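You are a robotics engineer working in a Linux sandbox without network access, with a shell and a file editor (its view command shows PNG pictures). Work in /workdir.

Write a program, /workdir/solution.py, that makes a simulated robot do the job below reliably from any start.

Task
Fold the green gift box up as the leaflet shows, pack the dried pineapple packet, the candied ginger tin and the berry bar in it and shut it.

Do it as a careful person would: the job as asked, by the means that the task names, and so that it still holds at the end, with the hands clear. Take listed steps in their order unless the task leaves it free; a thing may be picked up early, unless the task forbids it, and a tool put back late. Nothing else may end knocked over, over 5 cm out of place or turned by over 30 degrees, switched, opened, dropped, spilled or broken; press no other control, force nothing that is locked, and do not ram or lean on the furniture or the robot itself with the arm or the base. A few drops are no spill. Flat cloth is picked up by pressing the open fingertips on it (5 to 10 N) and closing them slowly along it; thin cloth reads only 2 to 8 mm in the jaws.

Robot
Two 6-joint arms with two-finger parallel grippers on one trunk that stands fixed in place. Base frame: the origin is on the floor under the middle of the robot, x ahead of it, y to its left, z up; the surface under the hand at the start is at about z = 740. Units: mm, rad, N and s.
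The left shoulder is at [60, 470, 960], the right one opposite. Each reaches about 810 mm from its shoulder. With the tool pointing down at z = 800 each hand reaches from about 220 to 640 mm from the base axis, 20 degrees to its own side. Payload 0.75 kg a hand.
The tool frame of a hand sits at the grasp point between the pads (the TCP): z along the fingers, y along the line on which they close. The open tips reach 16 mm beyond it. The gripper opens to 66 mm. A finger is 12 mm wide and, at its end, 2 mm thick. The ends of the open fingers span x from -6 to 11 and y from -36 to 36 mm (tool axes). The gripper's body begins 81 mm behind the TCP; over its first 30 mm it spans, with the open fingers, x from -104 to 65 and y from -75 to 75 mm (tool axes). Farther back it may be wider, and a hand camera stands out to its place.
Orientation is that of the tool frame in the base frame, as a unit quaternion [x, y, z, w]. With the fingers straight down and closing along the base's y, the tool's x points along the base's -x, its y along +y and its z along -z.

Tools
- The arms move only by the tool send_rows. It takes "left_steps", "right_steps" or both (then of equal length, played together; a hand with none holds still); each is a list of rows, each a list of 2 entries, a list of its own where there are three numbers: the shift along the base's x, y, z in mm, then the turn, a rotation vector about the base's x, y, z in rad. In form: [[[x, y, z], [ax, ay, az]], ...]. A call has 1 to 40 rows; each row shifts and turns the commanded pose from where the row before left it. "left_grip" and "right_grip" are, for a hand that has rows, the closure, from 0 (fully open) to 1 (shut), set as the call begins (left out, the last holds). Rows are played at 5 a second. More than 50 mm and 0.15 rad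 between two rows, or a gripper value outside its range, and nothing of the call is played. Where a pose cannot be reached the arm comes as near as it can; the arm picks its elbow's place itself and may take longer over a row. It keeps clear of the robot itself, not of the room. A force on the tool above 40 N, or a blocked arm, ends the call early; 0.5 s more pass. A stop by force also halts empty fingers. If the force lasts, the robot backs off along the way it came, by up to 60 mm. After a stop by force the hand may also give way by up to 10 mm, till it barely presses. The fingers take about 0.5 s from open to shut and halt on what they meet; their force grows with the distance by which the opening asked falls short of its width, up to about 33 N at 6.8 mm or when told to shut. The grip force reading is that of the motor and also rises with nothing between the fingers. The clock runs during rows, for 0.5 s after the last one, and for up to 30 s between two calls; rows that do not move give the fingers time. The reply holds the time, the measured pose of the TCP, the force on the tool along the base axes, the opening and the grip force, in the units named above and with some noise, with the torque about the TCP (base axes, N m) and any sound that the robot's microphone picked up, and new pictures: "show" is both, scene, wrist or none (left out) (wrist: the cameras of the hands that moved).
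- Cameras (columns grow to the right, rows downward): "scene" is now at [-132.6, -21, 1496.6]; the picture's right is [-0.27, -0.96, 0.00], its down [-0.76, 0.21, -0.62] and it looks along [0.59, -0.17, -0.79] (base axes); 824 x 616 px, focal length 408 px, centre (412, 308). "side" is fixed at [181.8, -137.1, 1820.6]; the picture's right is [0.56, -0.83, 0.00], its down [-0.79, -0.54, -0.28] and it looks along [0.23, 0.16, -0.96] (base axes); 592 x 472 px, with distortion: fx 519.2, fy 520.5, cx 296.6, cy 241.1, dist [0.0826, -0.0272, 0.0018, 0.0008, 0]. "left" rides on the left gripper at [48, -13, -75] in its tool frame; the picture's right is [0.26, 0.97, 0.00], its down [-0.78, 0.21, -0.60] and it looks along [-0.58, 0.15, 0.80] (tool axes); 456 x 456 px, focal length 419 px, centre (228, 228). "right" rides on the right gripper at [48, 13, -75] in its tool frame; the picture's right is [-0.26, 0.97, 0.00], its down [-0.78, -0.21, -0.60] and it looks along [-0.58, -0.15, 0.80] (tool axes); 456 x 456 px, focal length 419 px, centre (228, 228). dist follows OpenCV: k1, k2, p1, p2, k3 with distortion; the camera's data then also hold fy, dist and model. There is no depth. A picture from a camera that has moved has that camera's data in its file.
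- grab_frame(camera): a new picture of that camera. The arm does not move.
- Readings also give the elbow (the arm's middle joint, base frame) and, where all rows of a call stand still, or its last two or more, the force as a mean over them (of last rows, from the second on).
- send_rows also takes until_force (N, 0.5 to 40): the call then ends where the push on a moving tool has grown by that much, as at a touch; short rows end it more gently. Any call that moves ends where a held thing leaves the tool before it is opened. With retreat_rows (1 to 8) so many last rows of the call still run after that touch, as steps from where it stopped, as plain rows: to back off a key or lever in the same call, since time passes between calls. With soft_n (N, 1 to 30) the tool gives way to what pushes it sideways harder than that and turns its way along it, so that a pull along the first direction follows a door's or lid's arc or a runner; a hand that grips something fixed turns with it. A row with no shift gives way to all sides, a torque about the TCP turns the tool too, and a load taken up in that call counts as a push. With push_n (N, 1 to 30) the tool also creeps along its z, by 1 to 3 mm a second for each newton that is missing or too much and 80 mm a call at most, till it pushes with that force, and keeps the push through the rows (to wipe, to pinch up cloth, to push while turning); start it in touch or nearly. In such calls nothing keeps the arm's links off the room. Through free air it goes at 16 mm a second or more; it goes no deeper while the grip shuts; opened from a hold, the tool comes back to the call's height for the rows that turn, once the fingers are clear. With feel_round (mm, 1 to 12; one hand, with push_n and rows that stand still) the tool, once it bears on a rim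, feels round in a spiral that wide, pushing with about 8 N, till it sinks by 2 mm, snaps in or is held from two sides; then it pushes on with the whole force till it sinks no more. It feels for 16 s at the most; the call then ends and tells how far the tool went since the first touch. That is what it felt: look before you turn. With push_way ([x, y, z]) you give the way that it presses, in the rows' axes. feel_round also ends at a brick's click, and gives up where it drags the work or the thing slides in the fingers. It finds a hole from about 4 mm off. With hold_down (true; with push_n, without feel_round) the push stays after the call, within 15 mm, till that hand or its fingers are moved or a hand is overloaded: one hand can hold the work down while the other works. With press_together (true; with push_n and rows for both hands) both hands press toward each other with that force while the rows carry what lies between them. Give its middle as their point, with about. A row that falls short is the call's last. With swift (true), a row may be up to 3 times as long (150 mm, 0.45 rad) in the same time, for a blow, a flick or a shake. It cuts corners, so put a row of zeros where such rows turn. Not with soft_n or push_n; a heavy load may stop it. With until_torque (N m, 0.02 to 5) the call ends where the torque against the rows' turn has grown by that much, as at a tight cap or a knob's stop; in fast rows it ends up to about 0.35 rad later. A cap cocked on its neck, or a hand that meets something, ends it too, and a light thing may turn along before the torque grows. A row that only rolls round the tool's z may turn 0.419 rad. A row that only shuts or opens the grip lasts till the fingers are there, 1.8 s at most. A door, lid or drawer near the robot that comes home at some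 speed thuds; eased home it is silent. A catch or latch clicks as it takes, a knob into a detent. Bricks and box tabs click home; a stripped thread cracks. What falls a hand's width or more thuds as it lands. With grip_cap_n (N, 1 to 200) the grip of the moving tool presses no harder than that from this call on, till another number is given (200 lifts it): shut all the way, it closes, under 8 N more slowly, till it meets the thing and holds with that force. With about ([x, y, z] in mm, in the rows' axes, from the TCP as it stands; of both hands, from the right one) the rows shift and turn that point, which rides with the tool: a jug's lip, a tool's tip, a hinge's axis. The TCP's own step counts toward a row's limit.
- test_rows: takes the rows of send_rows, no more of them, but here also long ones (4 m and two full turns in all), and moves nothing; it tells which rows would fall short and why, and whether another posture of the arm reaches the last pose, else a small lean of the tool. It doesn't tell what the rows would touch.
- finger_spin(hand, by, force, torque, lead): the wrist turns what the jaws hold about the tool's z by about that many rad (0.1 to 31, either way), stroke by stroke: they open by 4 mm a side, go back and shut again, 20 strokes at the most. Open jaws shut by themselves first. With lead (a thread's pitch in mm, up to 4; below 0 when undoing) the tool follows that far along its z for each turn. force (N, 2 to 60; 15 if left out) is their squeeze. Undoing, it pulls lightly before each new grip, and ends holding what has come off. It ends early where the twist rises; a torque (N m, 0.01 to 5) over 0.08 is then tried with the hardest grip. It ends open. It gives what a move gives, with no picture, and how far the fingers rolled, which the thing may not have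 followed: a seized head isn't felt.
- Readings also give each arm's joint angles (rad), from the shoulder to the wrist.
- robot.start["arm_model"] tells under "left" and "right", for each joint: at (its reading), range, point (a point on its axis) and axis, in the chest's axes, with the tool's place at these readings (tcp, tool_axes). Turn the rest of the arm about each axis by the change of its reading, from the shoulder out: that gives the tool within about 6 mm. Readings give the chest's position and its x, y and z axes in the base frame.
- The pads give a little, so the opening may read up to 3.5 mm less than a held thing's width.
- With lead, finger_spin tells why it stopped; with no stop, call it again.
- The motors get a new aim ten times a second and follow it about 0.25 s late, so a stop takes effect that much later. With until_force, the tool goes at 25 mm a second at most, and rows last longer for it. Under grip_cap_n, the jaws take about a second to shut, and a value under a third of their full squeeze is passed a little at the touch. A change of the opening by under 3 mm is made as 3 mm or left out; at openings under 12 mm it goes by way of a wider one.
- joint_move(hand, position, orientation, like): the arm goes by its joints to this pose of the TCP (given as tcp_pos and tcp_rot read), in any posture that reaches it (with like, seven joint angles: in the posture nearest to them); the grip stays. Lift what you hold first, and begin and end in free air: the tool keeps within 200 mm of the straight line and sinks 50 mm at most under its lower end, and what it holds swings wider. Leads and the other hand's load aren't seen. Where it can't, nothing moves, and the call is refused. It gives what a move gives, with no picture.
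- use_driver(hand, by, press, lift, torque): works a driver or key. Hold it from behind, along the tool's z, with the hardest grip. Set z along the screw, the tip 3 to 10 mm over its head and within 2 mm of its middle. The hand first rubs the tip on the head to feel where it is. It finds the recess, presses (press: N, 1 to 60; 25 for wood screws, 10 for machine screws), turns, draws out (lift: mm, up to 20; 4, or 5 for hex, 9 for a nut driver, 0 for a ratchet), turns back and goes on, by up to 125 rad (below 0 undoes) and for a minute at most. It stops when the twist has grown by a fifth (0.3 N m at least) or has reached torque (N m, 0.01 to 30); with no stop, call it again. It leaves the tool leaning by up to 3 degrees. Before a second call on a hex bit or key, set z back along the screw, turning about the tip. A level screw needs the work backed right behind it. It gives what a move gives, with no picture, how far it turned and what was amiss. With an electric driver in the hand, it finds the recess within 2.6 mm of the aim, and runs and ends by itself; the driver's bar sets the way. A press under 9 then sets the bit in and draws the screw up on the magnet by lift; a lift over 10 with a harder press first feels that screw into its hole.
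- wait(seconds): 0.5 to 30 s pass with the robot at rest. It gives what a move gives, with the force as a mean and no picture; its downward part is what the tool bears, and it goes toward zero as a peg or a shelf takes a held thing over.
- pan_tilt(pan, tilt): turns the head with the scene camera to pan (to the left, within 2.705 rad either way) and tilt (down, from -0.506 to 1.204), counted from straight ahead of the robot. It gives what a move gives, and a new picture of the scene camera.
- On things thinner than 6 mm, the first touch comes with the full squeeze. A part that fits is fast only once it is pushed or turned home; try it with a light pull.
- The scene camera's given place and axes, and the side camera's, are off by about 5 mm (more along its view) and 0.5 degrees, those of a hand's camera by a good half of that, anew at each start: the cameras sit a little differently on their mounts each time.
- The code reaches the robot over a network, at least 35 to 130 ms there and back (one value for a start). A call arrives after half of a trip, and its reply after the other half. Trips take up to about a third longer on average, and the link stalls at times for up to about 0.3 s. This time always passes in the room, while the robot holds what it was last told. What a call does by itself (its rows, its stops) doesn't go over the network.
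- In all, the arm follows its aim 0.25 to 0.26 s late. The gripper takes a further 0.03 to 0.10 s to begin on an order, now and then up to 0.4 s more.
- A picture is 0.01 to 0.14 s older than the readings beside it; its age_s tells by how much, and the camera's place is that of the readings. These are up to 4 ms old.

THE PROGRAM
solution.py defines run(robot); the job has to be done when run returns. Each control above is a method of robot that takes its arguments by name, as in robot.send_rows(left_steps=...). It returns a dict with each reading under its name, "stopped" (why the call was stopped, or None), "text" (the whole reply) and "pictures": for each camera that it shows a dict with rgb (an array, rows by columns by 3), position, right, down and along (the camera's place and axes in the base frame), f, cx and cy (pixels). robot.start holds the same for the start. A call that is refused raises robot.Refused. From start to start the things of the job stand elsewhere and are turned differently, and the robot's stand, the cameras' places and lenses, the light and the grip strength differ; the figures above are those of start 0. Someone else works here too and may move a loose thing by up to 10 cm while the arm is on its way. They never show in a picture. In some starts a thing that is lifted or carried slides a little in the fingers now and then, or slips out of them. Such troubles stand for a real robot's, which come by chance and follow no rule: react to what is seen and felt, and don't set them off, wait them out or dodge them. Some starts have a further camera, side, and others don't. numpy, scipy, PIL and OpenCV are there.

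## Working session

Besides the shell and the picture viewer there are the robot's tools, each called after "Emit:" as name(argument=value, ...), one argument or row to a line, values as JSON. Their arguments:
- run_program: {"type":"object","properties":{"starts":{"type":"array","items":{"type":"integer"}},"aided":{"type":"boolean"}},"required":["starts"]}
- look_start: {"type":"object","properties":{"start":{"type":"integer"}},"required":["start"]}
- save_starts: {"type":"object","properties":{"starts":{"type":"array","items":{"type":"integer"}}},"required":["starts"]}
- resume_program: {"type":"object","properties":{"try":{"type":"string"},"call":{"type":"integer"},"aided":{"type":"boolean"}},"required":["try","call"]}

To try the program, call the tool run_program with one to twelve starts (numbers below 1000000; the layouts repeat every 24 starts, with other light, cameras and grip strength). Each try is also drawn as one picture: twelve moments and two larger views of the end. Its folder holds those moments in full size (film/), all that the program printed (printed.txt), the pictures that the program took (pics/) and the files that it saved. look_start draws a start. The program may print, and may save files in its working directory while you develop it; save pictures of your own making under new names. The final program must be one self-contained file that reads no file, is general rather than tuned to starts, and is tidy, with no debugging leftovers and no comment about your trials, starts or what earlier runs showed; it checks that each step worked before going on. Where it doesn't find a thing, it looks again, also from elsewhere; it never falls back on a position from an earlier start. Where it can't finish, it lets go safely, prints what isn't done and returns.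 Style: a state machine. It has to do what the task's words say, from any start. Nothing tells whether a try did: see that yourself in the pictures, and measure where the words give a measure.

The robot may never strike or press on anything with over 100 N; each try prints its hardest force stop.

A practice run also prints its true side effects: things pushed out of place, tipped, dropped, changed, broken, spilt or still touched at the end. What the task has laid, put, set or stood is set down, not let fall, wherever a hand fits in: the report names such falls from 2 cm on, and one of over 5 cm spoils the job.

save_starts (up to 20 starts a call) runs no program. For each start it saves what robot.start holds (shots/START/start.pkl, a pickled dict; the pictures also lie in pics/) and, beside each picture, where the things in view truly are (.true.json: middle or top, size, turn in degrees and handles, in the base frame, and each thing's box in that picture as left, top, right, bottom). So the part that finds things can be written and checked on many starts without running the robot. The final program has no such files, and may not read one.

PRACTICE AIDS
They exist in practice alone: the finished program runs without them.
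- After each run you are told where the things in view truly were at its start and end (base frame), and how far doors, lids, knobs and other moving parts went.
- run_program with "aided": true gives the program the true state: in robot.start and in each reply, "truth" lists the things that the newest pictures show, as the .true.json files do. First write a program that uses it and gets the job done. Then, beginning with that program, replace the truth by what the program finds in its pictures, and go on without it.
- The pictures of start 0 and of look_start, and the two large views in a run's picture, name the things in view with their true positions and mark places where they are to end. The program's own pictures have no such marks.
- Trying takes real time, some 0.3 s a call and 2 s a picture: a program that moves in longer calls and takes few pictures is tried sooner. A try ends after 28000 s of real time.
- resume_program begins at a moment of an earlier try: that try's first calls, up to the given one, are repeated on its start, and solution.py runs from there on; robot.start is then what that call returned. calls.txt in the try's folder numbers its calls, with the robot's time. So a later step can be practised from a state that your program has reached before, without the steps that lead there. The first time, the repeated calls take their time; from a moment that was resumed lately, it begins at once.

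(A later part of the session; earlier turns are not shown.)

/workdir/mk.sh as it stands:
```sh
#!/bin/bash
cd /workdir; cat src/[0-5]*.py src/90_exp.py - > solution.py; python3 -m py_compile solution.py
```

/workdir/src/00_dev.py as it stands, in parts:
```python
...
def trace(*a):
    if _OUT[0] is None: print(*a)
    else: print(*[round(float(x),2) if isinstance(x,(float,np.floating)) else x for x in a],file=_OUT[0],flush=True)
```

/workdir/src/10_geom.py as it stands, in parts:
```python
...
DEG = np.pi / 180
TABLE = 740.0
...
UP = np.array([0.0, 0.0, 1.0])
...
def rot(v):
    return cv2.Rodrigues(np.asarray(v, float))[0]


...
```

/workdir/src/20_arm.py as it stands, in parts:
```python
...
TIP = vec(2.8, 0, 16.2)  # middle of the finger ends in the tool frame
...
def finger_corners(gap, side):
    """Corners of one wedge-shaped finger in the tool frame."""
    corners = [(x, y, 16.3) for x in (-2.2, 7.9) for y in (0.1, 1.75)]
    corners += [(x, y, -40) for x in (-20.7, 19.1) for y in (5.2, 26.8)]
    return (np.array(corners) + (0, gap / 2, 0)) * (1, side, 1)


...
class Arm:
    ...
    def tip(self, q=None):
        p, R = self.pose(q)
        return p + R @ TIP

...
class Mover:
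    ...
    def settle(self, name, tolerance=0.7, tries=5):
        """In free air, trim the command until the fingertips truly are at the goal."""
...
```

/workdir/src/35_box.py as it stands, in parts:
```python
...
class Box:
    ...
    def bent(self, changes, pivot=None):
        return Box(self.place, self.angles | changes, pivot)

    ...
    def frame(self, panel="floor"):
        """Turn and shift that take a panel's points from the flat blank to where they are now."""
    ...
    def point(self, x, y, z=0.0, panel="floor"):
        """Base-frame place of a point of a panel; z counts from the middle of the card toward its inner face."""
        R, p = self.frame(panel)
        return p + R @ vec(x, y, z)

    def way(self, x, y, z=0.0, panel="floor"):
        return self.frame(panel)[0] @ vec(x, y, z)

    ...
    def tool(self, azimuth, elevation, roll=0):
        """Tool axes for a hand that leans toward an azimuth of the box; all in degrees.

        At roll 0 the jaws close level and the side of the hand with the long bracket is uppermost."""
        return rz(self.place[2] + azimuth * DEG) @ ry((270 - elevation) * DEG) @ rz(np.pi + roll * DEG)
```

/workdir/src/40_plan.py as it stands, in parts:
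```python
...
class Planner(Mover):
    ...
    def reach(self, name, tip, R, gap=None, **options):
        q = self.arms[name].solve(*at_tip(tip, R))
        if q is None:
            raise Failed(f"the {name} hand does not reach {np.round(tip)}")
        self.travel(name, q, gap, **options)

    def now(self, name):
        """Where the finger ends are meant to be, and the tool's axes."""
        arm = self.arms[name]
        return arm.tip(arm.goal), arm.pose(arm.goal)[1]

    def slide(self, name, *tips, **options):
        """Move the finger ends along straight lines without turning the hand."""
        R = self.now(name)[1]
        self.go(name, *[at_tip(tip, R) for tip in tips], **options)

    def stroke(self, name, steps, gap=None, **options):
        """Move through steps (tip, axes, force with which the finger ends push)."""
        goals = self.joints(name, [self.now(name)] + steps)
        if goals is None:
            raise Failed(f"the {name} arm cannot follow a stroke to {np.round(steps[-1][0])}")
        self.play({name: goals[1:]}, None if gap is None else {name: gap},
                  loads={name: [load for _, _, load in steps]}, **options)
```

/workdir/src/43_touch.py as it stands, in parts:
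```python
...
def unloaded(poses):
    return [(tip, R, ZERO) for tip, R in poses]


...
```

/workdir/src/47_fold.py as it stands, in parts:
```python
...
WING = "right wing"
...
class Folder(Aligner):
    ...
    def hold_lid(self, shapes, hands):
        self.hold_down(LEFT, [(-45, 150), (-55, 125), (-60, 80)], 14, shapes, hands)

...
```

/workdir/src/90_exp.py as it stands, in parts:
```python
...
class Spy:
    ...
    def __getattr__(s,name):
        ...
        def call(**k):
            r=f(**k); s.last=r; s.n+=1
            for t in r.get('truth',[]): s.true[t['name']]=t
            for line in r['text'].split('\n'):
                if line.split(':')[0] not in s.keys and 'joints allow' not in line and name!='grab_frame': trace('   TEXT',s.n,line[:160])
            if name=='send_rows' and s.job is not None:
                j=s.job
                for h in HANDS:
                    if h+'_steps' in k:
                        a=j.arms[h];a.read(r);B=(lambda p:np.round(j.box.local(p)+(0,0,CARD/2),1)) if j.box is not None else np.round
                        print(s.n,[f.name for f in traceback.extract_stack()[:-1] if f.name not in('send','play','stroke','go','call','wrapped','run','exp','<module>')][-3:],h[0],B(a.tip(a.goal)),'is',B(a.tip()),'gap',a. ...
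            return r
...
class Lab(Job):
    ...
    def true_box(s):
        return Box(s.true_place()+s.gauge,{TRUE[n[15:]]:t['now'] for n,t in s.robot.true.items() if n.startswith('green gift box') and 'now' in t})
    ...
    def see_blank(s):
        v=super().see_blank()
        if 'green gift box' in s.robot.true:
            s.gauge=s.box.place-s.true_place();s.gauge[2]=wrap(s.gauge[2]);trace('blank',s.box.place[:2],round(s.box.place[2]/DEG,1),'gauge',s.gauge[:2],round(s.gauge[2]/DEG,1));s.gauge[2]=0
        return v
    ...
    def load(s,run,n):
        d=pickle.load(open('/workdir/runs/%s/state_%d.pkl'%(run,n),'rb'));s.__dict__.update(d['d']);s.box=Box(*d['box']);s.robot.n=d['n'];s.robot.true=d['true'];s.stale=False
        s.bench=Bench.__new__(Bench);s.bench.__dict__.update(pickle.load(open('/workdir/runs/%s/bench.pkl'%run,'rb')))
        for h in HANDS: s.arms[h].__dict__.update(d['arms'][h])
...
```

```bash
cd /workdir; cat > log.sh <<'E'
#!/bin/bash
# log.sh run [pattern]
cd /workdir; for D in runs/${1}*; do echo "== $D"; grep -vE "${2:-^$}" $D/out.txt | sed -E 's/np.float64\(([-0-9]+\.[0-9]{0,2})[0-9e-]*\)/\1/g' | cut -c1-${W:-200}; done
E
chmod +x log.sh; ./log.sh 073_start12; ./log.sh 073_start0 '^calib|calibrate_arm'
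```

```text
== runs/073_start12
blank [373.46  14.63] -112.3 gauge [ 5.46 10.63] -0.3
STEP calibrate_arm left call 5
blank [373.44  14.63] -112.3 gauge [ 5.44 10.63] -0.3
calib left 8 0.22 0.99 0.3 [ 0.21 -0.31 -0.48 -0.69  0.91 -2.35  1.44  1.76 -0.5  -0.46  1.61 -0.26 -0.12  0.09  0.03  0.25 -0.33]
STEP calibrate_arm right call 15
blank [373.5   14.68] -112.3 gauge [ 5.5  10.68] -0.3
calib right 8 0.23 0.99 0.34 [-0.15 -0.23 -0.33 -0.13  0.65  0.47  0.47  1.54 -0.57 -0.31  0.77  1.12 -0.08 -2.06  0.31 -0.04  0.07]
  good pineapple packet [279.7 252.8] 350 true [276.5  251.68 753.   171.     0.  ]
  good ginger tin [470.5 259.5] 0 true [466.5  260.68 753.     5.     0.  ]
  good berry bar [573.8 267.8] 303 true [570.5  269.68 750.   122.     0.  ]
blank [373.43  14.7 ] -112.3 gauge [ 5.43 10.7 ] -0.3
STEP drag_blank call 31
drag left [ 8.24 10.68 -1.14] [ 0.1 10.4 16.2]
drag right [-2.53  0.85 -0.62] [-8.4  0.  17.8]
blank [392.02 -55.29] -95.3 gauge [ 5.02 10.71] -0.3
STEP drag_blank call 43
drag left [ 2.06  7.13 -1.1 ] [ 0.7  8.9 16.8]
drag right [-4.56  4.12 -0.47] [-9.7  1.1 17.5]
blank [392.56 -63.52] -91.8 gauge [ 4.56 10.48] -0.8
STEP calibrate_arm left call 55
blank [392.57 -63.53] -91.9 gauge [ 4.57 10.47] -0.9
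calib left 8 0.39 0.96 0.35 [ 0.14 -0.41 -0.55 -0.69  0.96 -2.46  1.51  1.78 -0.72  0.1   1.41 -0.2  -0.02  0.05 -0.03  0.04 -0.33]
STEP calibrate_arm right call 65
blank [392.56 -63.57] -91.9 gauge [ 4.56 10.43] -0.9
calib right 8 0.27 1.0 0.4 [-0.27 -0.24 -0.28 -0.13  0.66  0.45  0.29  1.69 -1.   -0.14  0.83  1.11 -0.06 -2.12  0.33 -0.06  0.02]
LOOK [392.56 -63.57] -91 
STEP scoop_wing call 81
   NEAR 88 right {'things': 3}
   NEAR 89 right {'things': 2}
LOOK [393.56 -63.57] -90 
STEP scoop_wing call 98
   NEAR 109 right {'things': 3}
   NEAR 110 right {'things': 1}
LOOK [395.56 -63.57] -89 rW=5
STEP scoop_wing call 119
   NEAR 130 right {'things': 3}
   NEAR 131 right {'things': 1}
LOOK [396.56 -63.57] -89 rW=45
STEP raise_wing call 140
   NEAR 144 right {'things': 2}
   NEAR 145 right {'things': 2}
LOOK [394.56 -61.57] -88 rW=73
STEP crease_front call 155
  take right 0.8
LOOK [391.56 -59.57] -88 F=30 rW=72
STEP raise_back call 182
  take right 0.8
LOOK [383.56 -60.57] -94 F=27 B=27 Lid=-21 rW=73
STEP raise_back call 206
  take right 0.8
LOOK [378.56 -59.57] -95 F=27 B=78 Lid=-84 lBE=-5 rBE=-5 rW=73
STEP raise_front call 231
   NEAR 235 right {'fixed': -6}
   TEXT 235 right hand out of reach, approached as far as the arm can: row 24 (row 24: the arm would meet the robot's body; short by 18.0 mm and 0.052 rad)
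FAILED a move fell short: out of reach ['raise_front', 'sweep', 'reach', 'travel', 'play', 'play', 'send']
STEP free_hands call 236
LOOK [377.56 -55.57] -95 F=27 B=77 Lid=-83 lBE=-5 rBE=-5 rW=73
STEP raise_front call 249
   NEAR 253 right {'fixed': -6}
   TEXT 253 right hand out of reach, approached as far as the arm can: row 23 (row 23: the arm would meet the robot's body; short by 4.0 mm and 0.017 rad)
FAILED a move fell short: out of reach ['raise_front', 'sweep', 'reach', 'travel', 'play', 'play', 'send']
STEP free_hands call 254
LOOK [377.56 -51.57] -95 F=27 B=77 Lid=-83 lBE=-5 rBE=-5 rW=73
STEP raise_front call 267
   NEAR 271 right {'fixed': -6}
   TEXT 271 right hand out of reach, approached as far as the arm can: row 23 (row 23: the arm would meet the robot's body; short by 4.0 mm and 0.017 rad)
FAILED a move fell short: out of reach ['raise_front', 'sweep', 'reach', 'travel', 'play', 'play', 'send']
STEP free_hands call 272
LOOK [376.56 -44.57] -95 F=27 B=77 Lid=-83 lBE=-5 rBE=-5 rW=73
STEP raise_front call 285
   NEAR 289 right {'fixed': -6}
   TEXT 289 right hand out of reach, approached as far as the arm can: row 23 (row 23: the arm would meet the robot's body; short by 4.0 mm and 0.017 rad)
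FAILED a move fell short: out of reach ['raise_front', 'sweep', 'reach', 'travel', 'play', 'play', 'send']
ABORT KeyboardInterrupt() 
END calls 290 real 365 cpu 49
== runs/073_start0
blank [ 402.36 -173.56] 170.3 gauge [1.36 5.44] -0.7
blank [ 402.34 -173.59] 170.3 gauge [1.34 5.41] -0.7
blank [ 402.42 -173.59] 170.3 gauge [1.42 5.41] -0.7
  good pineapple packet [277.2  87.5] 338 true [275.42  86.41 753.   158.     0.  ]
  good ginger tin [416.7 171.3] 0 true [414.42 171.41 753.   -12.     0.  ]
  good berry bar [555.  27.] 61 true [553.42  28.41 750.    62.     0.  ]
blank [ 402.44 -173.6 ] 170.3 gauge [1.44 5.4 ] -0.7
STEP make_room call 32
  good ginger tin [416.7 171.3] 0 true [414.44 171.4  753.   -12.     0.  ]
park ginger tin [416.7 171.3   0. ] [486.   180.     1.57]
FAILED the ginger tin is not where it was ['make_room', 'pick']
STEP free_hands call 37
blank [ 402.36 -173.59] 170.3 gauge [1.36 5.41] -0.7
STEP make_room call 42
  good ginger tin [441.7 107.9] 0 true [439.36 107.41 753.    -9.     0.  ]
park ginger tin [441.7 107.9   0. ] [486.   180.     1.57]
blank [ 402.37 -173.58] 170.3 gauge [1.37 5.42] -0.7
STEP make_room call 62
  good berry bar [555.  27.] 242 true [553.37  28.42 750.    62.     0.  ]
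park berry bar [555.    27.     4.21] [536.   130.     2.62]
blank [ 402.37 -173.55] 170.3 gauge [1.37 5.45] -0.7
STEP drag_blank call 84
drag right [ 1.02 -2.81 -0.15] [ 0.8 -5.  16.4]
blank [ 395.17 -152.54] 170.5 gauge [2.17 5.46] -0.5
STEP drag_blank call 91
   TEXT 98 stops so far: 1, the hardest at 40 N
   TEXT 98 stopped in row 10 (right hand): the force on the tool passed its limit at 40 N (the readings are from after the stop); the commanded pose is now the measured on
   TEXT 99 stops so far: 1, the hardest at 40 N
   TEXT 100 stops so far: 1, the hardest at 40 N
FAILED a move fell short: stopped in row 10 (right hand): the force on the tool passed its limit at 40 N (the readings are from after the stop); the commanded pose is now the measured one ['drag_blank
STEP free_hands call 100
   TEXT 101 stops so far: 1, the hardest at 40 N
   TEXT 102 stops so far: 1, the hardest at 40 N
   TEXT 103 stops so far: 1, the hardest at 40 N
   TEXT 104 stops so far: 1, the hardest at 40 N
   TEXT 105 stops so far: 1, the hardest at 40 N
   TEXT 106 stops so far: 1, the hardest at 40 N
   TEXT 107 stops so far: 1, the hardest at 40 N
   TEXT 108 stops so far: 1, the hardest at 40 N
   TEXT 109 stops so far: 1, the hardest at 40 N
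blank [ 407.04 -130.19] -176.2 gauge [2.04 4.81] -0.2
STEP drag_blank call 109
   TEXT 110 stops so far: 1, the hardest at 40 N
   TEXT 112 stops so far: 1, the hardest at 40 N
   TEXT 113 stops so far: 1, the hardest at 40 N
   TEXT 115 stops so far: 1, the hardest at 40 N
   TEXT 116 stops so far: 1, the hardest at 40 N
drag left [15.97 13.26 -0.19] [ 2.8 10.4 18.7]
drag right [-3.04 -4.06 -0.41] [-9.2 -6.5 19.3]
   TEXT 117 stops so far: 1, the hardest at 40 N
   TEXT 118 stops so far: 1, the hardest at 40 N
   TEXT 119 stops so far: 1, the hardest at 40 N
   TEXT 120 stops so far: 1, the hardest at 40 N
   TEXT 121 stops so far: 1, the hardest at 40 N
blank [ 382.83 -143.38] -126.1 gauge [2.83 5.62] -0.1
STEP drag_blank call 121
   TEXT 122 stops so far: 1, the hardest at 40 N
   TEXT 124 stops so far: 1, the hardest at 40 N
   TEXT 125 stops so far: 1, the hardest at 40 N
drag right [-4.24 -0.44 -0.11] [ 3.8 -0.9  6.8]
   TEXT 126 stops so far: 1, the hardest at 40 N
   TEXT 127 stops so far: 1, the hardest at 40 N
   TEXT 128 stops so far: 1, the hardest at 40 N
blank [ 350.27 -115.6 ] -126.0 gauge [3.27 5.4 ] 0.0
STEP drag_blank call 128
   TEXT 129 stops so far: 1, the hardest at 40 N
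   TEXT 131 stops so far: 1, the hardest at 40 N
   TEXT 132 stops so far: 1, the hardest at 40 N
   TEXT 134 stops so far: 1, the hardest at 40 N
   TEXT 135 stops so far: 1, the hardest at 40 N
drag left [-1.34  4.71 -0.27] [ 4.4 -5.6  6.7]
drag right [-3.17 -2.81 -0.82] [-9.  -6.3 18.3]
   TEXT 136 stops so far: 1, the hardest at 40 N
   TEXT 137 stops so far: 1, the hardest at 40 N
   TEXT 138 stops so far: 1, the hardest at 40 N
   TEXT 139 stops so far: 1, the hardest at 40 N
   TEXT 140 stops so far: 1, the hardest at 40 N
blank [394.95 -75.34] -95.3 gauge [2.95 4.66] -0.3
STEP drag_blank call 140
   TEXT 141 stops so far: 1, the hardest at 40 N
   TEXT 143 stops so far: 1, the hardest at 40 N
   TEXT 144 stops so far: 1, the hardest at 40 N
   TEXT 146 stops so far: 1, the hardest at 40 N
   TEXT 147 stops so far: 1, the hardest at 40 N
drag left [-3.65  4.31 -0.36] [ 7.9 -3.6  6.1]
drag right [-2.61 -1.77 -0.17] [-7.  -5.2 17.5]
   TEXT 148 stops so far: 1, the hardest at 40 N
   TEXT 149 stops so far: 1, the hardest at 40 N
   TEXT 150 stops so far: 1, the hardest at 40 N
   TEXT 151 stops so far: 1, the hardest at 40 N
   TEXT 152 stops so far: 1, the hardest at 40 N
blank [386.16 -76.44] -90.2 gauge [3.16 4.56] -0.2
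   TEXT 153 stops so far: 1, the hardest at 40 N
   TEXT 154 stops so far: 1, the hardest at 40 N
   TEXT 155 stops so far: 1, the hardest at 40 N
   TEXT 156 stops so far: 1, the hardest at 40 N
   TEXT 157 stops so far: 1, the hardest at 40 N
   TEXT 158 stops so far: 1, the hardest at 40 N
   TEXT 159 stops so far: 1, the hardest at 40 N
   TEXT 160 stops so far: 1, the hardest at 40 N
   TEXT 161 stops so far: 1, the hardest at 40 N
   TEXT 162 stops so far: 1, the hardest at 40 N
blank [386.18 -76.46] -90.2 gauge [3.18 4.54] -0.2
   TEXT 163 stops so far: 1, the hardest at 40 N
   TEXT 164 stops so far: 1, the hardest at 40 N
   TEXT 165 stops so far: 1, the hardest at 40 N
   TEXT 166 stops so far: 1, the hardest at 40 N
   TEXT 167 stops so far: 1, the hardest at 40 N
   TEXT 168 stops so far: 1, the hardest at 40 N
   TEXT 169 stops so far: 1, the hardest at 40 N
   TEXT 170 stops so far: 1, the hardest at 40 N
   TEXT 171 stops so far: 1, the hardest at 40 N
   TEXT 172 stops so far: 1, the hardest at 40 N
blank [386.11 -76.46] -90.2 gauge [3.11 4.54] -0.2
   TEXT 173 stops so far: 1, the hardest at 40 N
   TEXT 174 stops so far: 1, the hardest at 40 N
LOOK [386.11 -76.46] -90 
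STEP scoop_wing call 177
   TEXT 178 stops so far: 1, the hardest at 40 N
   TEXT 180 stops so far: 1, the hardest at 40 N
   TEXT 181 stops so far: 1, the hardest at 40 N
   TEXT 182 stops so far: 1, the hardest at 40 N
   TEXT 183 stops so far: 1, the hardest at 40 N
   TEXT 184 stops so far: 1, the hardest at 40 N
   TEXT 185 stops so far: 1, the hardest at 40 N
   TEXT 186 stops so far: 1, the hardest at 40 N
   TEXT 187 stops so far: 1, the hardest at 40 N
   TEXT 188 stops so far: 1, the hardest at 40 N
   TEXT 189 stops so far: 1, the hardest at 40 N
   TEXT 190 stops so far: 1, the hardest at 40 N
   TEXT 191 stops so far: 1, the hardest at 40 N
   TEXT 192 stops so far: 1, the hardest at 40 N
   TEXT 193 stops so far: 1, the hardest at 40 N
LOOK [387.11 -76.46] -89 rW=41
STEP raise_wing call 196
   TEXT 197 stops so far: 1, the hardest at 40 N
   TEXT 199 stops so far: 1, the hardest at 40 N
   NEAR 200 right {'things': 0}
   TEXT 200 stops so far: 1, the hardest at 40 N
   TEXT 201 stops so far: 1, the hardest at 40 N
   TEXT 202 stops so far: 1, the hardest at 40 N
   TEXT 203 stops so far: 1, the hardest at 40 N
   TEXT 204 stops so far: 1, the hardest at 40 N
   TEXT 205 stops so far: 1, the hardest at 40 N
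   TEXT 206 stops so far: 1, the hardest at 40 N
   TEXT 207 stops so far: 1, the hardest at 40 N
   TEXT 208 stops so far: 1, the hardest at 40 N
LOOK [387.11 -75.46] -89 rW=74
STEP crease_front call 211
   TEXT 212 stops so far: 1, the hardest at 40 N
   TEXT 214 stops so far: 1, the hardest at 40 N
   TEXT 215 stops so far: 1, the hardest at 40 N
   TEXT 217 stops so far: 1, the hardest at 40 N
   TEXT 218 stops so far: 1, the hardest at 40 N
   TEXT 219 stops so far: 1, the hardest at 40 N
   TEXT 220 stops so far: 1, the hardest at 40 N
   TEXT 221 stops so far: 1, the hardest at 40 N
   TEXT 222 stops so far: 1, the hardest at 40 N
   TEXT 223 stops so far: 1, the hardest at 40 N
  take right 0.8
   TEXT 224 stops so far: 1, the hardest at 40 N
   TEXT 225 stops so far: 1, the hardest at 40 N
   TEXT 226 stops so far: 1, the hardest at 40 N
   TEXT 227 stops so far: 1, the hardest at 40 N
   TEXT 228 stops so far: 1, the hardest at 40 N
   TEXT 229 stops so far: 1, the hardest at 40 N
   TEXT 230 stops so far: 1, the hardest at 40 N
   TEXT 231 stops so far: 1, the hardest at 40 N
   TEXT 232 stops so far: 1, the hardest at 40 N
   TEXT 233 stops so far: 1, the hardest at 40 N
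   TEXT 234 stops so far: 1, the hardest at 40 N
   TEXT 235 stops so far: 1, the hardest at 40 N
LOOK [385.11 -70.46] -89 F=30 rW=73
STEP raise_back call 238
   TEXT 239 stops so far: 1, the hardest at 40 N
   TEXT 241 stops so far: 1, the hardest at 40 N
   TEXT 242 stops so far: 1, the hardest at 40 N
   TEXT 244 stops so far: 1, the hardest at 40 N
   TEXT 245 stops so far: 1, the hardest at 40 N
   TEXT 246 stops so far: 1, the hardest at 40 N
   TEXT 247 stops so far: 1, the hardest at 40 N
   TEXT 248 stops so far: 1, the hardest at 40 N
   TEXT 249 stops so far: 1, the hardest at 40 N
   TEXT 250 stops so far: 1, the hardest at 40 N
  take right 0.8
   TEXT 251 stops so far: 1, the hardest at 40 N
   TEXT 252 stops so far: 1, the hardest at 40 N
   TEXT 253 stops so far: 1, the hardest at 40 N
   TEXT 254 stops so far: 1, the hardest at 40 N
   TEXT 255 stops so far: 1, the hardest at 40 N
   TEXT 256 stops so far: 1, the hardest at 40 N
   TEXT 257 stops so far: 1, the hardest at 40 N
   TEXT 258 stops so far: 1, the hardest at 40 N
   TEXT 259 stops so far: 1, the hardest at 40 N
   TEXT 260 stops so far: 1, the hardest at 40 N
   TEXT 261 stops so far: 1, the hardest at 40 N
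LOOK [376.11 -68.46] -96 F=25 B=16 Lid=18 rW=74
STEP raise_back call 264
FAILED the right arm cannot follow a stroke to [ 394. -153.  780.] ['raise_back', 'swept']
STEP free_hands call 264
LOOK [376.11 -68.46] -96 F=25 B=16 Lid=18 rW=74
STEP raise_back call 267
FAILED the right arm cannot follow a stroke to [ 394. -153.  780.] ['raise_back', 'swept']
ABORT KeyboardInterrupt() 
END calls 267 real 331 cpu 40
```

```bash
cd /workdir && sed -i "s/and 'joints allow' not in line/and 'joints allow' not in line and 'stops so far' not in line/" src/90_exp.py && cat > det.sh <<'E'
#!/bin/bash
# det.sh rundir from to
awk -v a=$2 -v b=$3 '$1>=a && $1<=b' /workdir/runs/$1/detail.txt | sed -E "s/[']//g; s/ +/ /g; s/\[ /[/g; s/ \]/]/g" | cut -c1-${W:-220}
E
chmod +x det.sh; ./det.sh 073_start12 183 230; grep -v "stops so\|calib\|good" runs/073_start7/out.txt | cut -c1-150 | head -40
```

```text
183 [press_on, reach, travel] l [-65. -25. 23.8] is [-66.6 -26.7 23.9] gap 0.0 F [-4. -2. 1.] ~387,-70,741/-88/0 F=30
185 [raise_back, hold_down, press_on] l [-65. -25. 1.8] is [-67.6 -26.6 0.7] gap 0.0 F [2. 0. 16.] ~387,-70,741/-88/0 F=30
186 [take, reach, travel] r [90.9 131.9 45.8] is [91.7 132.2 45.2] gap 23.8 F [2. -4. 1.] ~387,-70,741/-88/0 F=30 rW=72
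188 [raise_back, take, slide] r [82.4 132. 19.1] is [83.1 132.4 18.8] gap 23.8 F [2. -3. 0.] ~387,-69,741/-88/0 F=30 rW=72
189 [raise_back, take, settle] r [82.4 132. 19.1] is [81.1 133.3 19.5] gap 23.8 F [2. -2. 1.] ~387,-69,741/-88/0 F=30 rW=72
190 [raise_back, take, settle] r [82.4 132. 19.1] is [82.8 131.6 17.7] gap 23.8 F [-2. 5. -2.] ~387,-69,741/-88/0 F=30 rW=72
191 [raise_back, take, settle] r [82.4 132. 19.1] is [82.5 132.3 19.6] gap 23.8 F [-2. 4. -2.] ~387,-69,741/-88/0 F=30 rW=72
192 [raise_back, take, grip] r [82.4 132. 19.1] is [84.4 132.4 19.7] gap 0.8 F [-2. 5. -0.] ~387,-69,741/-88/0 F=30 rW=73
193 [_run_code, front_and_back, raise_back] r [82.4 26.3 39.8] is [99.4 69.7 74.9] gap 0.8 F [6. 15. 25.] ~375,-73,741/-95/0 F=27 B=62 Lid=-34 rW=68
195 [front_and_back, raise_back, follow] r [82.4 68.6 79.3] is [92. 73.5 79.4] gap 0.8 F [5. -2. -1.] ~377,-70,743/-94/1 F=27 B=62 Lid=-32 rW=70
196 [front_and_back, raise_back, leave] r [82.4 68.6 79.3] is [91.9 73.8 79.6] gap 0.8 F [3. -1. -1.] ~377,-70,743/-94/1 F=27 B=62 Lid=-32 lO=2 rW=69
197 [raise_back, leave, grip] r [82.4 68.6 79.3] is [82.8 68.8 80.7] gap 21.8 F [3. -3. 1.] ~377,-70,741/-94/0 F=27 B=27 Lid=-21 rW=73
198 [raise_back, leave, slide] r [92.8 57.5 109.7] is [91.5 56.7 111.7] gap 21.8 F [-2. 2. -1.] ~377,-70,741/-94/0 F=27 B=27 Lid=-21 rW=73
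199 [front_and_back, raise_back, lift_off] l [-65. -25. 23.8] is [-65.7 -27. 23.8] gap 0.0 F [2. 1. -2.] ~379,-71,751/-94/11 F=27 B=27 rW=73
200 [front_and_back, look, travel] l [-328.6 -66. 257.3] is [-329.7 -64.8 257.3] gap 0.0 F [3. 2. 1.] ~379,-71,751/-94/11 F=27 B=27 Lid=-21 rW=73
201 [front_and_back, look, travel] r [227.2 -84.9 254.2] is [226.5 -85.3 253.2] gap 21.8 F [-1. 1. -1.] ~379,-71,751/-94/11 
202 [front_and_back, look, travel] l [-328.6 -66. 257.3] is [-330.4 -65.5 257.] gap 66.0 F [2. 2. 1.] ~379,-71,751/-94/11 
203 [front_and_back, look, travel] r [227.2 -84.9 254.2] is [227. -85.9 253.] gap 65.6 F [-1. -0. -1.] ~379,-71,751/-94/11 
207 [press_on, reach, travel] l [-65. -25. 24.2] is [-65.1 -25.4 25.4] gap 0.0 F [-4. -2. 2.] ~379,-71,751/-94/11 F=27 B=27 Lid=-21
209 [raise_back, hold_down, press_on] l [-65. -25. 2.2] is [-66.1 -26.4 0.7] gap 0.0 F [5. 4. 16.] ~378,-71,741/-94/0 F=27 B=26 Lid=-21
210 [take, reach, travel] r [90.3 122. 71.8] is [90.2 122.4 73.] gap 24.2 F [1. -3. 0.] ~377,-71,741/-94/0 F=27 B=26 Lid=-21 rW=73
212 [raise_back, take, slide] r [82.2 124.6 45.2] is [83.5 124. 46.5] gap 24.2 F [3. -3. 1.] ~377,-70,741/-94/0 F=27 B=26 Lid=-21 rW=73
213 [raise_back, take, settle] r [82.2 124.6 45.2] is [80.5 124.7 44.5] gap 24.2 F [2. -3. 2.] ~377,-70,741/-94/0 F=27 B=26 Lid=-21 rW=73
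214 [raise_back, take, settle] r [82.2 124.6 45.2] is [80.4 125.2 44.5] gap 24.2 F [-3. 3. -2.] ~377,-70,741/-94/0 F=27 B=26 Lid=-21 rW=73
215 [raise_back, take, settle] r [82.2 124.6 45.2] is [83. 123.3 44.4] gap 24.2 F [-1. 1. -2.] ~377,-70,741/-94/0 F=27 B=26 Lid=-21 rW=73
216 [raise_back, take, settle] r [82.2 124.6 45.2] is [82.2 124.3 45.] gap 24.2 F [1. -3. 1.] ~377,-70,741/-94/0 F=27 B=26 Lid=-21 rW=73
217 [raise_back, take, grip] r [82.2 124.6 45.2] is [82.9 125.1 44.6] gap 0.8 F [2. -4. 1.] ~377,-70,741/-93/0 F=27 B=26 Lid=-22 rW=73
218 [_run_code, front_and_back, raise_back] r [82.2 26.3 39.8] is [85.2 33.4 50.5] gap 1.2 F [9. -7. 26.] ~373,-71,741/-96/0 F=27 B=145 Lid=-140 lBE=-14 rBE=-14 rW=72
220 [front_and_back, raise_back, follow] r [82.2 68.5 79.4] is [84.3 68.6 78.3] gap 1.2 F [-1. -0. -3.] ~373,-71,743/-95/1 F=27 B=95 Lid=-86 lBE=-5 lO=2 rBE=-5 rW=71
221 [front_and_back, raise_back, leave] r [82.2 68.5 79.4] is [84.2 68.8 78.3] gap 1.2 F [1. -2. -2.] ~373,-71,743/-95/1 F=27 B=94 Lid=-86 lBE=-5 lO=2 rBE=-5 rW=71
222 [raise_back, leave, grip] r [82.2 68.5 79.4] is [83.5 68.2 78.4] gap 22.0 F [2. -3. 1.] ~373,-70,741/-95/0 F=27 B=78 Lid=-84 lBE=-5 rBE=-5 rW=73
223 [raise_back, leave, slide] r [92.1 57.4 109.9] is [93. 58.3 110.5] gap 22.0 F [-2. 2. -2.] ~373,-70,741/-95/0 F=27 B=78 Lid=-84 lBE=-5 rBE=-5 rW=73
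224 [front_and_back, raise_back, lift_off] l [-65. -25. 24.2] is [-65.9 -25.2 24.1] gap 0.0 F [1. 1. -2.] ~374,-70,741/-95/0 F=27 B=78 Lid=-84 lBE=-5 rBE=-5 rW=73
225 [front_and_back, look, travel] l [-321.5 -92. 257.3] is [-320.8 -91.8 256.] gap 0.0 F [2. 2. 0.] ~374,-70,741/-95/0 F=27 B=78 Lid=-84 rBE=-5 rW=73
226 [front_and_back, look, travel] r [233.2 -52.8 254.2] is [232.8 -51.9 253.2] gap 22.0 F [-2. 2. -1.] ~374,-70,741/-95/0 rBE=-5 rW=73
227 [front_and_back, look, travel] l [-321.5 -92. 257.3] is [-322.2 -93.7 255.4] gap 66.0 F [3. 2. 0.] ~374,-70,741/-95/0 rBE=-5 rW=73
228 [front_and_back, look, travel] r [233.2 -52.8 254.2] is [233.6 -52.6 252.9] gap 66.0 F [-2. 1. -0.] ~374,-70,741/-95/0 rBE=-5 rW=73
blank [ 423.65 -108.55] -114.4 gauge [-3.35 -0.55] -0.4
blank [ 423.68 -108.53] -114.5 gauge [-3.32 -0.53] -0.5
blank [ 423.69 -108.51] -114.4 gauge [-3.31 -0.51] -0.4
blank [ 423.69 -108.55] -114.5 gauge [-3.31 -0.55] -0.5
STEP drag_blank call 31
drag left [-2.93  3.68 -0.67] [ 4.8 -5.   7.8]
drag right [ 0.34 -3.89  0.07] [-3.5 -7.6 14.2]
blank [392.92 -79.93] -94.9 gauge [-3.08 -0.93] -0.9
STEP drag_blank call 43
drag left [ 0.49  1.47 -0.93] [ 7.  -1.5  7.5]
drag right [-0.58 -0.31 -0.09] [-2.3 -3.6 13.2]
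blank [386.57 -81.91] -91.8 gauge [-2.43 -0.91] -0.8
blank [386.56 -81.99] -91.8 gauge [-2.44 -0.99] -0.8
blank [386.57 -81.94] -91.8 gauge [-2.43 -0.94] -0.8
LOOK [386.57 -81.94] -91 
STEP scoop_wing call 80
   NEAR 90 right {'things': 3}
   NEAR 91 right {'things': 2}
LOOK [387.57 -80.94] -91 rW=22
STEP raise_wing call 100
   NEAR 104 right {'things': 0}
   NEAR 105 right {'things': 0}
LOOK [387.57 -79.94] -90 rW=74
STEP crease_front call 115
  take right 0.9
LOOK [384.57 -78.94] -90 F=30 rW=74
STEP raise_back call 142
  take right 0.9
LOOK [377.57 -78.94] -96 F=28 B=19 Lid=20 rW=74
STEP raise_back call 168
  take right 0.9
LOOK [372.57 -77.94] -98 F=28 B=78 Lid=-83 lBE=-6 rBE=-6 rW=74
STEP raise_front call 194
   NEAR 198 right {'fixed': -8}
   TEXT 198 right hand out of reach, approached as far as the arm can: row 23 (row 23: the arm would meet the robot's body; short by 6.0 mm and 0.017 
FAILED a move fell short: out of reach ['raise_front', 'sweep', 'reach', 'travel', 'play', 'play', 'send']
STEP free_hands call 198
LOOK [372.57 -73.94] -97 F=28 B=78 Lid=-83 lBE=-6 rBE=-6 rW=74
STEP raise_front call 211
   NEAR 215 right {'fixed': -8}
```

```bash
cd /workdir && ./det.sh 073_start12 82 137;  ./det.sh 073_start0 91 99
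```

```text
82 [press_on, reach, travel] l [-45. 150. 24.7] is [-44. 149.2 24.8] gap 0.0 F [-3. -3. 1.] ~388,-74,741/-91/0 
84 [hold_lid, hold_down, press_on] l [-45. 150. 2.7] is [-44.5 148.2 1.2] gap 0.0 F [5. 5. 16.] ~388,-74,741/-91/0 
85 [scoop_wing, reach, travel] r [107.7 160. 26.4] is [106.6 160.7 26.7] gap 30.0 F [2. -5. 1.] ~388,-74,741/-91/0 
86 [front_and_back, scoop_wing, slide] r [107.7 160. 7.4] is [106.5 160. 7.4] gap 30.0 F [-0. -0. 0.] ~388,-74,741/-91/0 
87 [front_and_back, scoop_wing, settle] r [107.7 160. 7.4] is [107.3 159.8 7.1] gap 30.0 F [-2. 5. -2.] ~388,-74,741/-91/0 
88 [_run_code, front_and_back, scoop_wing] r [107.7 160. 4.4] is [109.3 158.6 2.9] gap 29.4 F [-2. 2. 8.] ~387,-74,741/-91/0 
89 [_run_code, front_and_back, scoop_wing] r [79.4 160. 41.9] is [55.8 149.6 47.4] gap 30.0 F [2. -4. -0.] ~389,-74,741/-90/0 
90 [_run_code, front_and_back, scoop_wing] r [94.4 160. 63.9] is [96.2 160. 62.6] gap 30.0 F [-2. 5. -1.] ~389,-74,741/-90/0 
91 [front_and_back, scoop_wing, lift_off] l [-45. 150. 24.7] is [-45.6 150.3 23.3] gap 0.0 F [5. 5. -2.] ~389,-74,741/-90/0 
92 [front_and_back, look, travel] l [-328.7 -84.1 257.3] is [-328.4 -85.2 256.6] gap 0.0 F [1. 3. 1.] ~389,-74,741/-90/0 
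93 [front_and_back, look, travel] r [227.3 -74. 254.2] is [226.8 -75.5 253.4] gap 30.0 F [-2. 3. 0.] ~389,-74,741/-90/0 
94 [front_and_back, look, travel] l [-328.7 -84.1 257.3] is [-329.8 -85.8 256.4] gap 66.0 F [1. 1. 0.] ~389,-74,741/-90/0 
95 [front_and_back, look, travel] r [227.3 -74. 254.2] is [227.3 -76.3 253.1] gap 66.0 F [-1. 2. 0.] ~389,-74,741/-90/0 
99 [press_on, reach, travel] l [-45. 150. 24.7] is [-46.4 151.7 25.8] gap 0.0 F [-4. -4. 2.] ~389,-74,741/-90/0 
101 [hold_lid, hold_down, press_on] l [-45. 150. 2.7] is [-47.9 151.3 1.2] gap 0.0 F [4. 3. 15.] ~389,-74,741/-90/0 
102 [scoop_wing, reach, travel] r [107.7 160. 26.4] is [107.4 159.4 25.4] gap 30.0 F [2. -5. 2.] ~389,-74,741/-90/0 
103 [front_and_back, scoop_wing, slide] r [107.7 160. 7.4] is [107.4 158.8 7.1] gap 30.0 F [-1. 0. 2.] ~389,-74,741/-90/0 
104 [front_and_back, scoop_wing, settle] r [107.7 160. 7.4] is [106.9 160.5 6.6] gap 30.0 F [1. -3. 1.] ~389,-74,741/-90/0 
105 [front_and_back, scoop_wing, settle] r [107.7 160. 7.4] is [107.9 159. 6.6] gap 30.0 F [-1. 3. -1.] ~389,-74,741/-90/0 
106 [front_and_back, scoop_wing, settle] r [107.7 160. 7.4] is [108.6 159.9 7.6] gap 30.0 F [-2. 4. -3.] ~389,-74,741/-90/0 
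107 [front_and_back, scoop_wing, settle] r [107.7 160. 7.4] is [108.1 161.3 7.8] gap 30.0 F [-2. 4. -2.] ~389,-74,741/-90/0 
108 [front_and_back, scoop_wing, settle] r [107.7 160. 7.4] is [108.4 161.1 7.6] gap 30.0 F [-3. 4. -2.] ~389,-74,741/-90/0 
109 [_run_code, front_and_back, scoop_wing] r [107.7 160. 4.4] is [108.7 160.1 3.3] gap 29.6 F [-0. 0. 8.] ~389,-74,741/-90/0 
110 [_run_code, front_and_back, scoop_wing] r [79.4 160. 42.3] is [54.3 150.1 50.] gap 30.0 F [3. -4. -0.] ~391,-74,741/-89/0 rW=5
111 [_run_code, front_and_back, scoop_wing] r [94.4 160. 64.3] is [94.6 159.9 65.8] gap 30.0 F [-3. 5. -2.] ~391,-74,741/-89/0 rW=5
112 [front_and_back, scoop_wing, lift_off] l [-45. 150. 24.7] is [-45.8 149.8 24.5] gap 0.0 F [4. 4. -2.] ~391,-74,741/-89/0 rW=5
113 [front_and_back, look, travel] l [-330.1 -79.4 257.3] is [-331.7 -79.1 256.6] gap 0.0 F [3. 3. 0.] ~391,-74,741/-89/0 rW=5
114 [front_and_back, look, travel] r [226. -78.9 254.2] is [224.5 -80.3 252.6] gap 30.0 F [-1. 2. 1.] ~391,-74,741/-89/0 
115 [front_and_back, look, travel] l [-330.1 -79.4 257.3] is [-332.5 -80. 256.5] gap 66.0 F [2. 2. 1.] ~391,-74,741/-89/0 
116 [front_and_back, look, travel] r [226. -78.9 254.2] is [225.1 -80.7 253.] gap 66.0 F [-1. 2. 0.] ~391,-74,741/-89/0 
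120 [press_on, reach, travel] l [-45. 150. 24.7] is [-45.8 151. 25.8] gap 0.0 F [-4. -3. 2.] ~391,-74,741/-89/0 rW=5
122 [hold_lid, hold_down, press_on] l [-45. 150. 2.7] is [-47.9 149.5 1.] gap 0.0 F [3. 4. 16.] ~390,-73,741/-89/0 rW=5
123 [scoop_wing, reach, travel] r [107.7 160. 26.4] is [106.4 161.8 26.8] gap 30.0 F [1. -2. 0.] ~390,-73,741/-89/0 rW=5
124 [front_and_back, scoop_wing, slide] r [107.7 160. 7.4] is [107.2 159.8 7.9] gap 30.0 F [-1. 1. 1.] ~390,-73,741/-89/0 rW=5
125 [front_and_back, scoop_wing, settle] r [107.7 160. 7.4] is [107.8 159.7 6.3] gap 30.0 F [2. -5. 1.] ~390,-73,741/-89/0 rW=5
126 [front_and_back, scoop_wing, settle] r [107.7 160. 7.4] is [107.2 159.6 6.6] gap 30.0 F [-3. 6. -2.] ~390,-73,741/-89/0 rW=5
127 [front_and_back, scoop_wing, settle] r [107.7 160. 7.4] is [107.3 159.7 6.8] gap 30.0 F [-2. 4. -2.] ~390,-73,741/-89/0 rW=5
128 [front_and_back, scoop_wing, settle] r [107.7 160. 7.4] is [107.8 160.1 8.1] gap 30.0 F [-3. 6. -3.] ~390,-73,741/-89/0 rW=5
129 [front_and_back, scoop_wing, settle] r [107.7 160. 7.4] is [108. 160.3 8.9] gap 30.0 F [2. -2. 0.] ~390,-73,741/-89/0 rW=5
130 [_run_code, front_and_back, scoop_wing] r [107.7 160. 4.4] is [109.9 159.1 3.] gap 29.6 F [0. -1. 8.] ~390,-73,741/-89/0 rW=5
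131 [_run_code, front_and_back, scoop_wing] r [79.4 160. 42.] is [55.6 149.8 47.4] gap 30.0 F [2. -4. 1.] ~391,-73,741/-88/0 rW=45
132 [_run_code, front_and_back, scoop_wing] r [94.4 160. 64.] is [97.5 161.5 64.5] gap 30.0 F [-3. 5. -1.] ~391,-73,741/-88/0 rW=45
133 [front_and_back, scoop_wing, lift_off] l [-45. 150. 24.7] is [-47. 149.4 22.1] gap 0.0 F [5. 4. -3.] ~392,-74,741/-89/0 rW=45
134 [front_and_back, look, travel] l [-331.5 -75.6 257.3] is [-332.8 -75.8 255.6] gap 0.0 F [2. 2. 0.] ~392,-74,741/-89/0 rW=45
135 [front_and_back, look, travel] r [224.6 -84.9 254.2] is [222.4 -84.5 253.3] gap 30.0 F [-1. 2. 1.] ~392,-74,741/-89/0 
136 [front_and_back, look, travel] l [-331.5 -75.6 257.3] is [-334.5 -76.4 255.6] gap 66.0 F [1. 1. -1.] ~392,-74,741/-89/0 
137 [front_and_back, look, travel] r [224.6 -84.9 254.2] is [222.8 -84.9 252.9] gap 66.0 F [-1. 1. -0.] ~392,-74,741/-89/0 
92 [press_on, reach, travel] l [-36.8 -83.5 26.1] is [-35. -82.7 26.7] gap 0.0 F [2. -2. 1.] ~393,-158,741/171/0 
94 [drag_blank, drag, press_on] l [-36.8 -83.5 4.1] is [-34.4 -83.3 4.3] gap 0.0 F [-3. 1. 14.] ~393,-158,741/171/0 
95 [press_on, reach, travel] r [47.2 147.5 24.2] is [46.2 145.9 23.5] gap 0.0 F [0. 1. 2.] ~393,-158,741/171/0 
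97 [drag_blank, drag, press_on] r [47.2 147.5 2.2] is [47. 147.1 1.7] gap 0.0 F [1. -1. 21.] ~393,-158,741/171/0 
98 [align_step, drag_blank, drag] l [84.4 -128.1 4.1] is [15.5 -118.1 6.2] gap 0.0 F [3. -3. 1.] ~405,-131,741/-176/0 
98 [align_step, drag_blank, drag] r [-90. 45. 2.2] is [4.7 124.9 2.7] gap 0.0 F [-1. -1. 0.] ~405,-131,741/-176/0 
```

```bash
cd /workdir && ls runs/073_start12 | tr '\n' ' ' && ./mk.sh <<'E'
def exp(s):
    s.load('073_start12',81)
    a=s.arms[RIGHT];gap=30
    def rW(): return s.robot.true['green gift box right lid wing']['now']
    s.hold_lid([s.box], np.zeros((0,3)))
    def attempt(el,push,downs,lifts,single=False,yaw=0,tilt=0):
        s.robot.grab_frame(camera='scene');box=s.true_box().bent({WING:0});s.box=box
        R=rot(box.way(1,0)*tilt*DEG)@box.tool(yaw,el,90);inward=box.way(-1,0)
        C=(np.vstack([finger_corners(gap,side)[:4] for side in (1,-1)])-TIP)@R.T
        C=C[C@inward<0];low=C[:,2].min();lead=C[np.argmax(C@inward-0.5*C[:,2])]
        edge=box.point(119.2,160,0,WING);tip=np.r_[(edge-inward*(lead@inward))[:2],TABLE-low];start=tip-3*inward
        s.slide(RIGHT,s.now(RIGHT)[0]+UP*8) if s.now(RIGHT)[0][2]<770 else None
        s.reach(RIGHT,start+12*UP,R,gap);s.slide(RIGHT,start+3*UP);s.settle(RIGHT,1.2,2)
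        s.stroke(RIGHT,[(start,R,-UP*f) for f in (0,2,4)]);z0=a.tip()[2]-tip[2];tip[2]+=z0
        steps=[(tip,R,inward*push*t-(4+(downs[0]-4)*t)*UP) for t in np.linspace(0,1,5)]+[(tip,R,inward*push-f*UP) for f in downs[1:]]
        up=[(box.bent({WING:an}).point(119.2,160,0,WING)+tip-edge,R,inward*push+f*UP) for an,f in lifts]
        out=[]
        def rep(): d=(a.tip()-tip)@box.frame()[0];out.append('(%.1f %.1f %.1f|%.0f %.0f|%.1f)'%(*d,a.force@inward,a.force[2],rW()))
        for part in ([[x] for x in steps[4:]+up] if single else [steps,up]):
            s.stroke(RIGHT,(steps[:4] if single and not out else [])+part,rest=0 if single else 1);rep()
        here=a.tip();s.stroke(RIGHT,unloaded([(here,R),(start+8*UP-2*inward,R)]));
        trace(el,push,downs,lifts[-1],yaw,tilt,'z0 %.1f'%z0,*out,'rest',rW())
        return rW()
    L1=[(0,0),(3,.75),(7,1.75)]
    attempt(75,8,(7,5,3,1.5),L1,True)
    for k in range(2):
        for args in ((75,8,(7,5,3,1.5),L1),(88,8,(7,5,3,1.5),L1),(75,12,(9,6,3),L1),(88,12,(9,6,3),L1),(82,10,(7,5),[(7,2)]),(82,5,(5,3,2),L1)):
            if attempt(*args)>3: return
E
```

```text
bench.pkl calls.txt detail.txt film film.png out.txt pics printed.txt shots.pkl solution.py state_119.pkl state_140.pkl state_155.pkl state_182.pkl state_206.pkl state_231.pkl state_249.pkl state_267.pkl state_285.pkl state_81.pkl state_98.pkl 
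```

Emit:
resume_program(
  try="073_start12",
  call=81,
  aided=true,
)

```text
start 12: the program ran to its end; ended at 332 s after 27 calls; force stops 0; side effects: giftbox lid is still touched; picture: runs/074_start12/film.png
truly, at the start (base frame, mm): green gift box middle [368.0, 4.0, 741.0], turned -112.0 degrees; dried pineapple packet middle [271.0, 241.0, 753.0], turned 171.0 degrees; green gift box inside top [371.0, 3.0, 742.0], turned -112.0 degrees; candied ginger tin middle [461.0, 250.0, 753.0], turned 5.0 degrees; berry bar middle [565.0, 259.0, 750.0], turned 122.0 degrees; lamp post middle [531.0, 348.0, 835.0], turned -90.0 degrees; lamp post middle [531.0, 402.0, 835.0], turned -90.0 degrees; green gift box right outer wall middle [326.0, -99.0, 741.0], turned to -0.0 degrees (shut 90.0, open 0.0); kale marker middle [415.0, 375.0, 775.0], turned -90.0 degrees; basil marker middle [465.0, 375.0, 775.0], turned -90.0 degrees; green gift box right wall top middle [316.0, -124.0, 741.0], turned to -0.0 degrees (shut 90.0, open 0.0); green gift box back wall middle [438.0, -24.0, 741.0], turned to -0.0 degrees (shut 90.0, open 0.0); green gift box right back ear middle [398.0, -121.0, 741.0], turned to 0.0 degrees (shut 90.0, open 0.0); green gift box front wall middle [297.0, 32.0, 741.0], turned to 0.0 degrees (shut 90.0, open 0.0); green gift box right front ear middle [259.0, -66.0, 741.0], turned to -0.0 degrees (shut 90.0, open 0.0); chard marker middle [365.0, 375.0, 775.0], turned -90.0 degrees
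truly, at the end (base frame, mm): green gift box middle [389.0, -73.0, 741.0], turned -90.0 degrees; dried pineapple packet middle [271.0, 241.0, 753.0], turned 171.0 degrees; green gift box inside top [393.0, -73.0, 742.0], turned -90.0 degrees; candied ginger tin middle [461.0, 250.0, 753.0], turned 5.0 degrees; berry bar middle [565.0, 259.0, 750.0], turned 122.0 degrees; green gift box right lid wing middle [541.0, -170.0, 742.0], turned to 4.2 degrees (shut 90.0, open 0.0); green gift box left lid wing middle [542.0, 22.0, 741.0], turned to 0.5 degrees (shut 90.0, open 0.0); green gift box lid middle [540.0, -74.0, 741.0], turned to 0.1 degrees (shut 90.0, open 0.0); green gift box back wall middle [465.0, -73.0, 741.0], turned to -0.1 degrees (shut 90.0, open 0.0); green gift box left back ear middle [463.0, 32.0, 741.0], turned to 0.3 degrees (shut 90.0, open 0.0); green gift box right back ear middle [463.0, -179.0, 741.0], turned to 0.1 degrees (shut 90.0, open 0.0); green gift box tuck flap middle [611.0, -74.0, 741.0], turned to 0.2 degrees (shut 90.0, open 0.0); green gift box left outer wall middle [389.0, 38.0, 741.0], turned to 0.1 degrees (shut 90.0, open 0.0); green gift box right outer wall middle [388.0, -184.0, 741.0], turned to 0.0 degrees (shut 90.0, open 0.0); green gift box right wall top middle [388.0, -211.0, 741.0], turned to 0.9 degrees (shut 90.0, open 0.0); green gift box left wall top middle [389.0, 65.0, 741.0], turned to -0.5 degrees (shut 90.0, open 0.0)
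truly, parts that move: green gift box right outer wall turns from 90 (shut) to 0 (open) degrees: -0 at the start, -0.1 to 0.1 on the way, 0 at the end; green gift box right wall top turns from 90 (shut) to 0 (open) degrees: -0 at the start, -0 to 0.9 on the way, 0.9 at the end; green gift box back wall turns from 90 (shut) to 0 (open) degrees: -0 at the start, -0.1 to 0.1 on the way, -0.1 at the end; green gift box right back ear turns from 90 (shut) to 0 (open) degrees: 0 at the start, -0.1 to 0.1 on the way, 0.1 at the end; green gift box front wall turns from 90 (shut) to 0 (open) degrees: 0 at the start, 0 to 0.1 on the way, 0.1 at the end; green gift box right front ear turns from 90 (shut) to 0 (open) degrees: -0 at the start, -0 to 0.1 on the way, 0.1 at the end; green gift box left front ear turns from 90 (shut) to 0 (open) degrees: -0 at the start, -0 to -0 on the way, 0 at the end; green gift box right inner wall turns from 90 (shut) to 0 (open) degrees: -0 at the start, -0 to -0 on the way, -0 at the end
```

```bash
cd /workdir && W=400 ./log.sh 074 NEAR
```

```text
== runs/074_start12
75 8 (7, 5, 3, 1.5) (7, 1.75) 0 0 z0 -1.3 (0.3 0.8 0.5|-14 8|0.5) (-0.1 0.8 0.7|-10 -1|0.6) (-0.8 1.2 1.3|-12 -1|1.2) (-0.9 1.5 1.8|-10 -2|2.0) (-1.5 1.7 2.8|-13 -2|3.0) (-1.5 2.1 5.2|-12 -1|6.5) (-4.5 4.2 15.4|-11 1|20.8) rest 4.1
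75 8 (7, 5, 3, 1.5) (7, 1.75) 0 0 z0 0.1 (-44.7 -22.7 5.1|1 -3|4.2) (-48.6 -20.4 15.4|-0 -2|4.2) rest 4.2
END calls 108 real 18 cpu 1
```

```bash
cd /workdir && sed -i "s/;s.gauge\[2\]=0//" src/90_exp.py && ./mk.sh <<'E'
def exp(s):
    s.load('073_start12',81);s.gauge[2]=-0.5*DEG
    a=s.arms[RIGHT];gap=30
    def rW(): return s.robot.true['green gift box right lid wing']['now']
    s.hold_lid([s.box], np.zeros((0,3)))
    def attempt(el,push,downs,lifts,single=False,yaw=0,tilt=0):
        s.robot.grab_frame(camera='scene');box=s.true_box().bent({WING:0});s.box=box
        R=rot(box.way(1,0)*tilt*DEG)@box.tool(yaw,el,90);inward=box.way(-1,0)
        C=(np.vstack([finger_corners(gap,side)[:4] for side in (1,-1)])-TIP)@R.T
        C=C[C@inward<0];low=C[:,2].min();lead=C[np.argmax(C@inward-0.5*C[:,2])]
        edge=box.point(119.2,160,0,WING);tip=np.r_[(edge-inward*(lead@inward))[:2],TABLE-low];start=tip-5*inward
        s.reach(RIGHT,start+12*UP,R,gap);s.slide(RIGHT,start+3*UP);s.settle(RIGHT,1.5,1)
        s.stroke(RIGHT,[(start,R,-UP*f) for f in (0,2,4)]);z0=a.tip()[2]-tip[2];tip[2]+=z0
        steps=[(tip,R,inward*push*t-(4+(downs[0]-4)*t)*UP) for t in np.linspace(0,1,5)]
        up=[(tip,R,inward*push-f*UP) for f in downs[1:]]+[(box.bent({WING:an}).point(119.2,160,0,WING)+tip-edge,R,inward*push+f*UP) for an,f in lifts]
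        out=[]
        def rep(): d=(a.tip()-tip)@box.frame()[0];out.append('(%.1f %.1f %.1f|%.0f %.0f|%.1f)'%(*d,a.force@inward,a.force[2],rW()))
        for part in ([steps,up] if single else [steps+up]):
            s.stroke(RIGHT,part,rest=1);rep()
        here=a.tip();s.stroke(RIGHT,unloaded([(here,R),(start+12*UP-2*inward,R)]));
        trace(el,push,downs,lifts[-1],yaw,tilt,'z0 %.1f'%z0,*out,'rest',rW())
        return rW()
    L1=[(0,0),(3,.75)]
    for k in range(3):
        for args in ((75,8,(7,5,3,1.5),L1),(88,8,(7,5,3,1.5),L1),(75,12,(9,6,3),L1),(88,12,(9,6,3),L1),(82,10,(9,5),[(3,.75)]),(82,5,(5,3,2),L1)):
            if attempt(*args,single=k==1)>2: return
E
```

```text
(no output)
```

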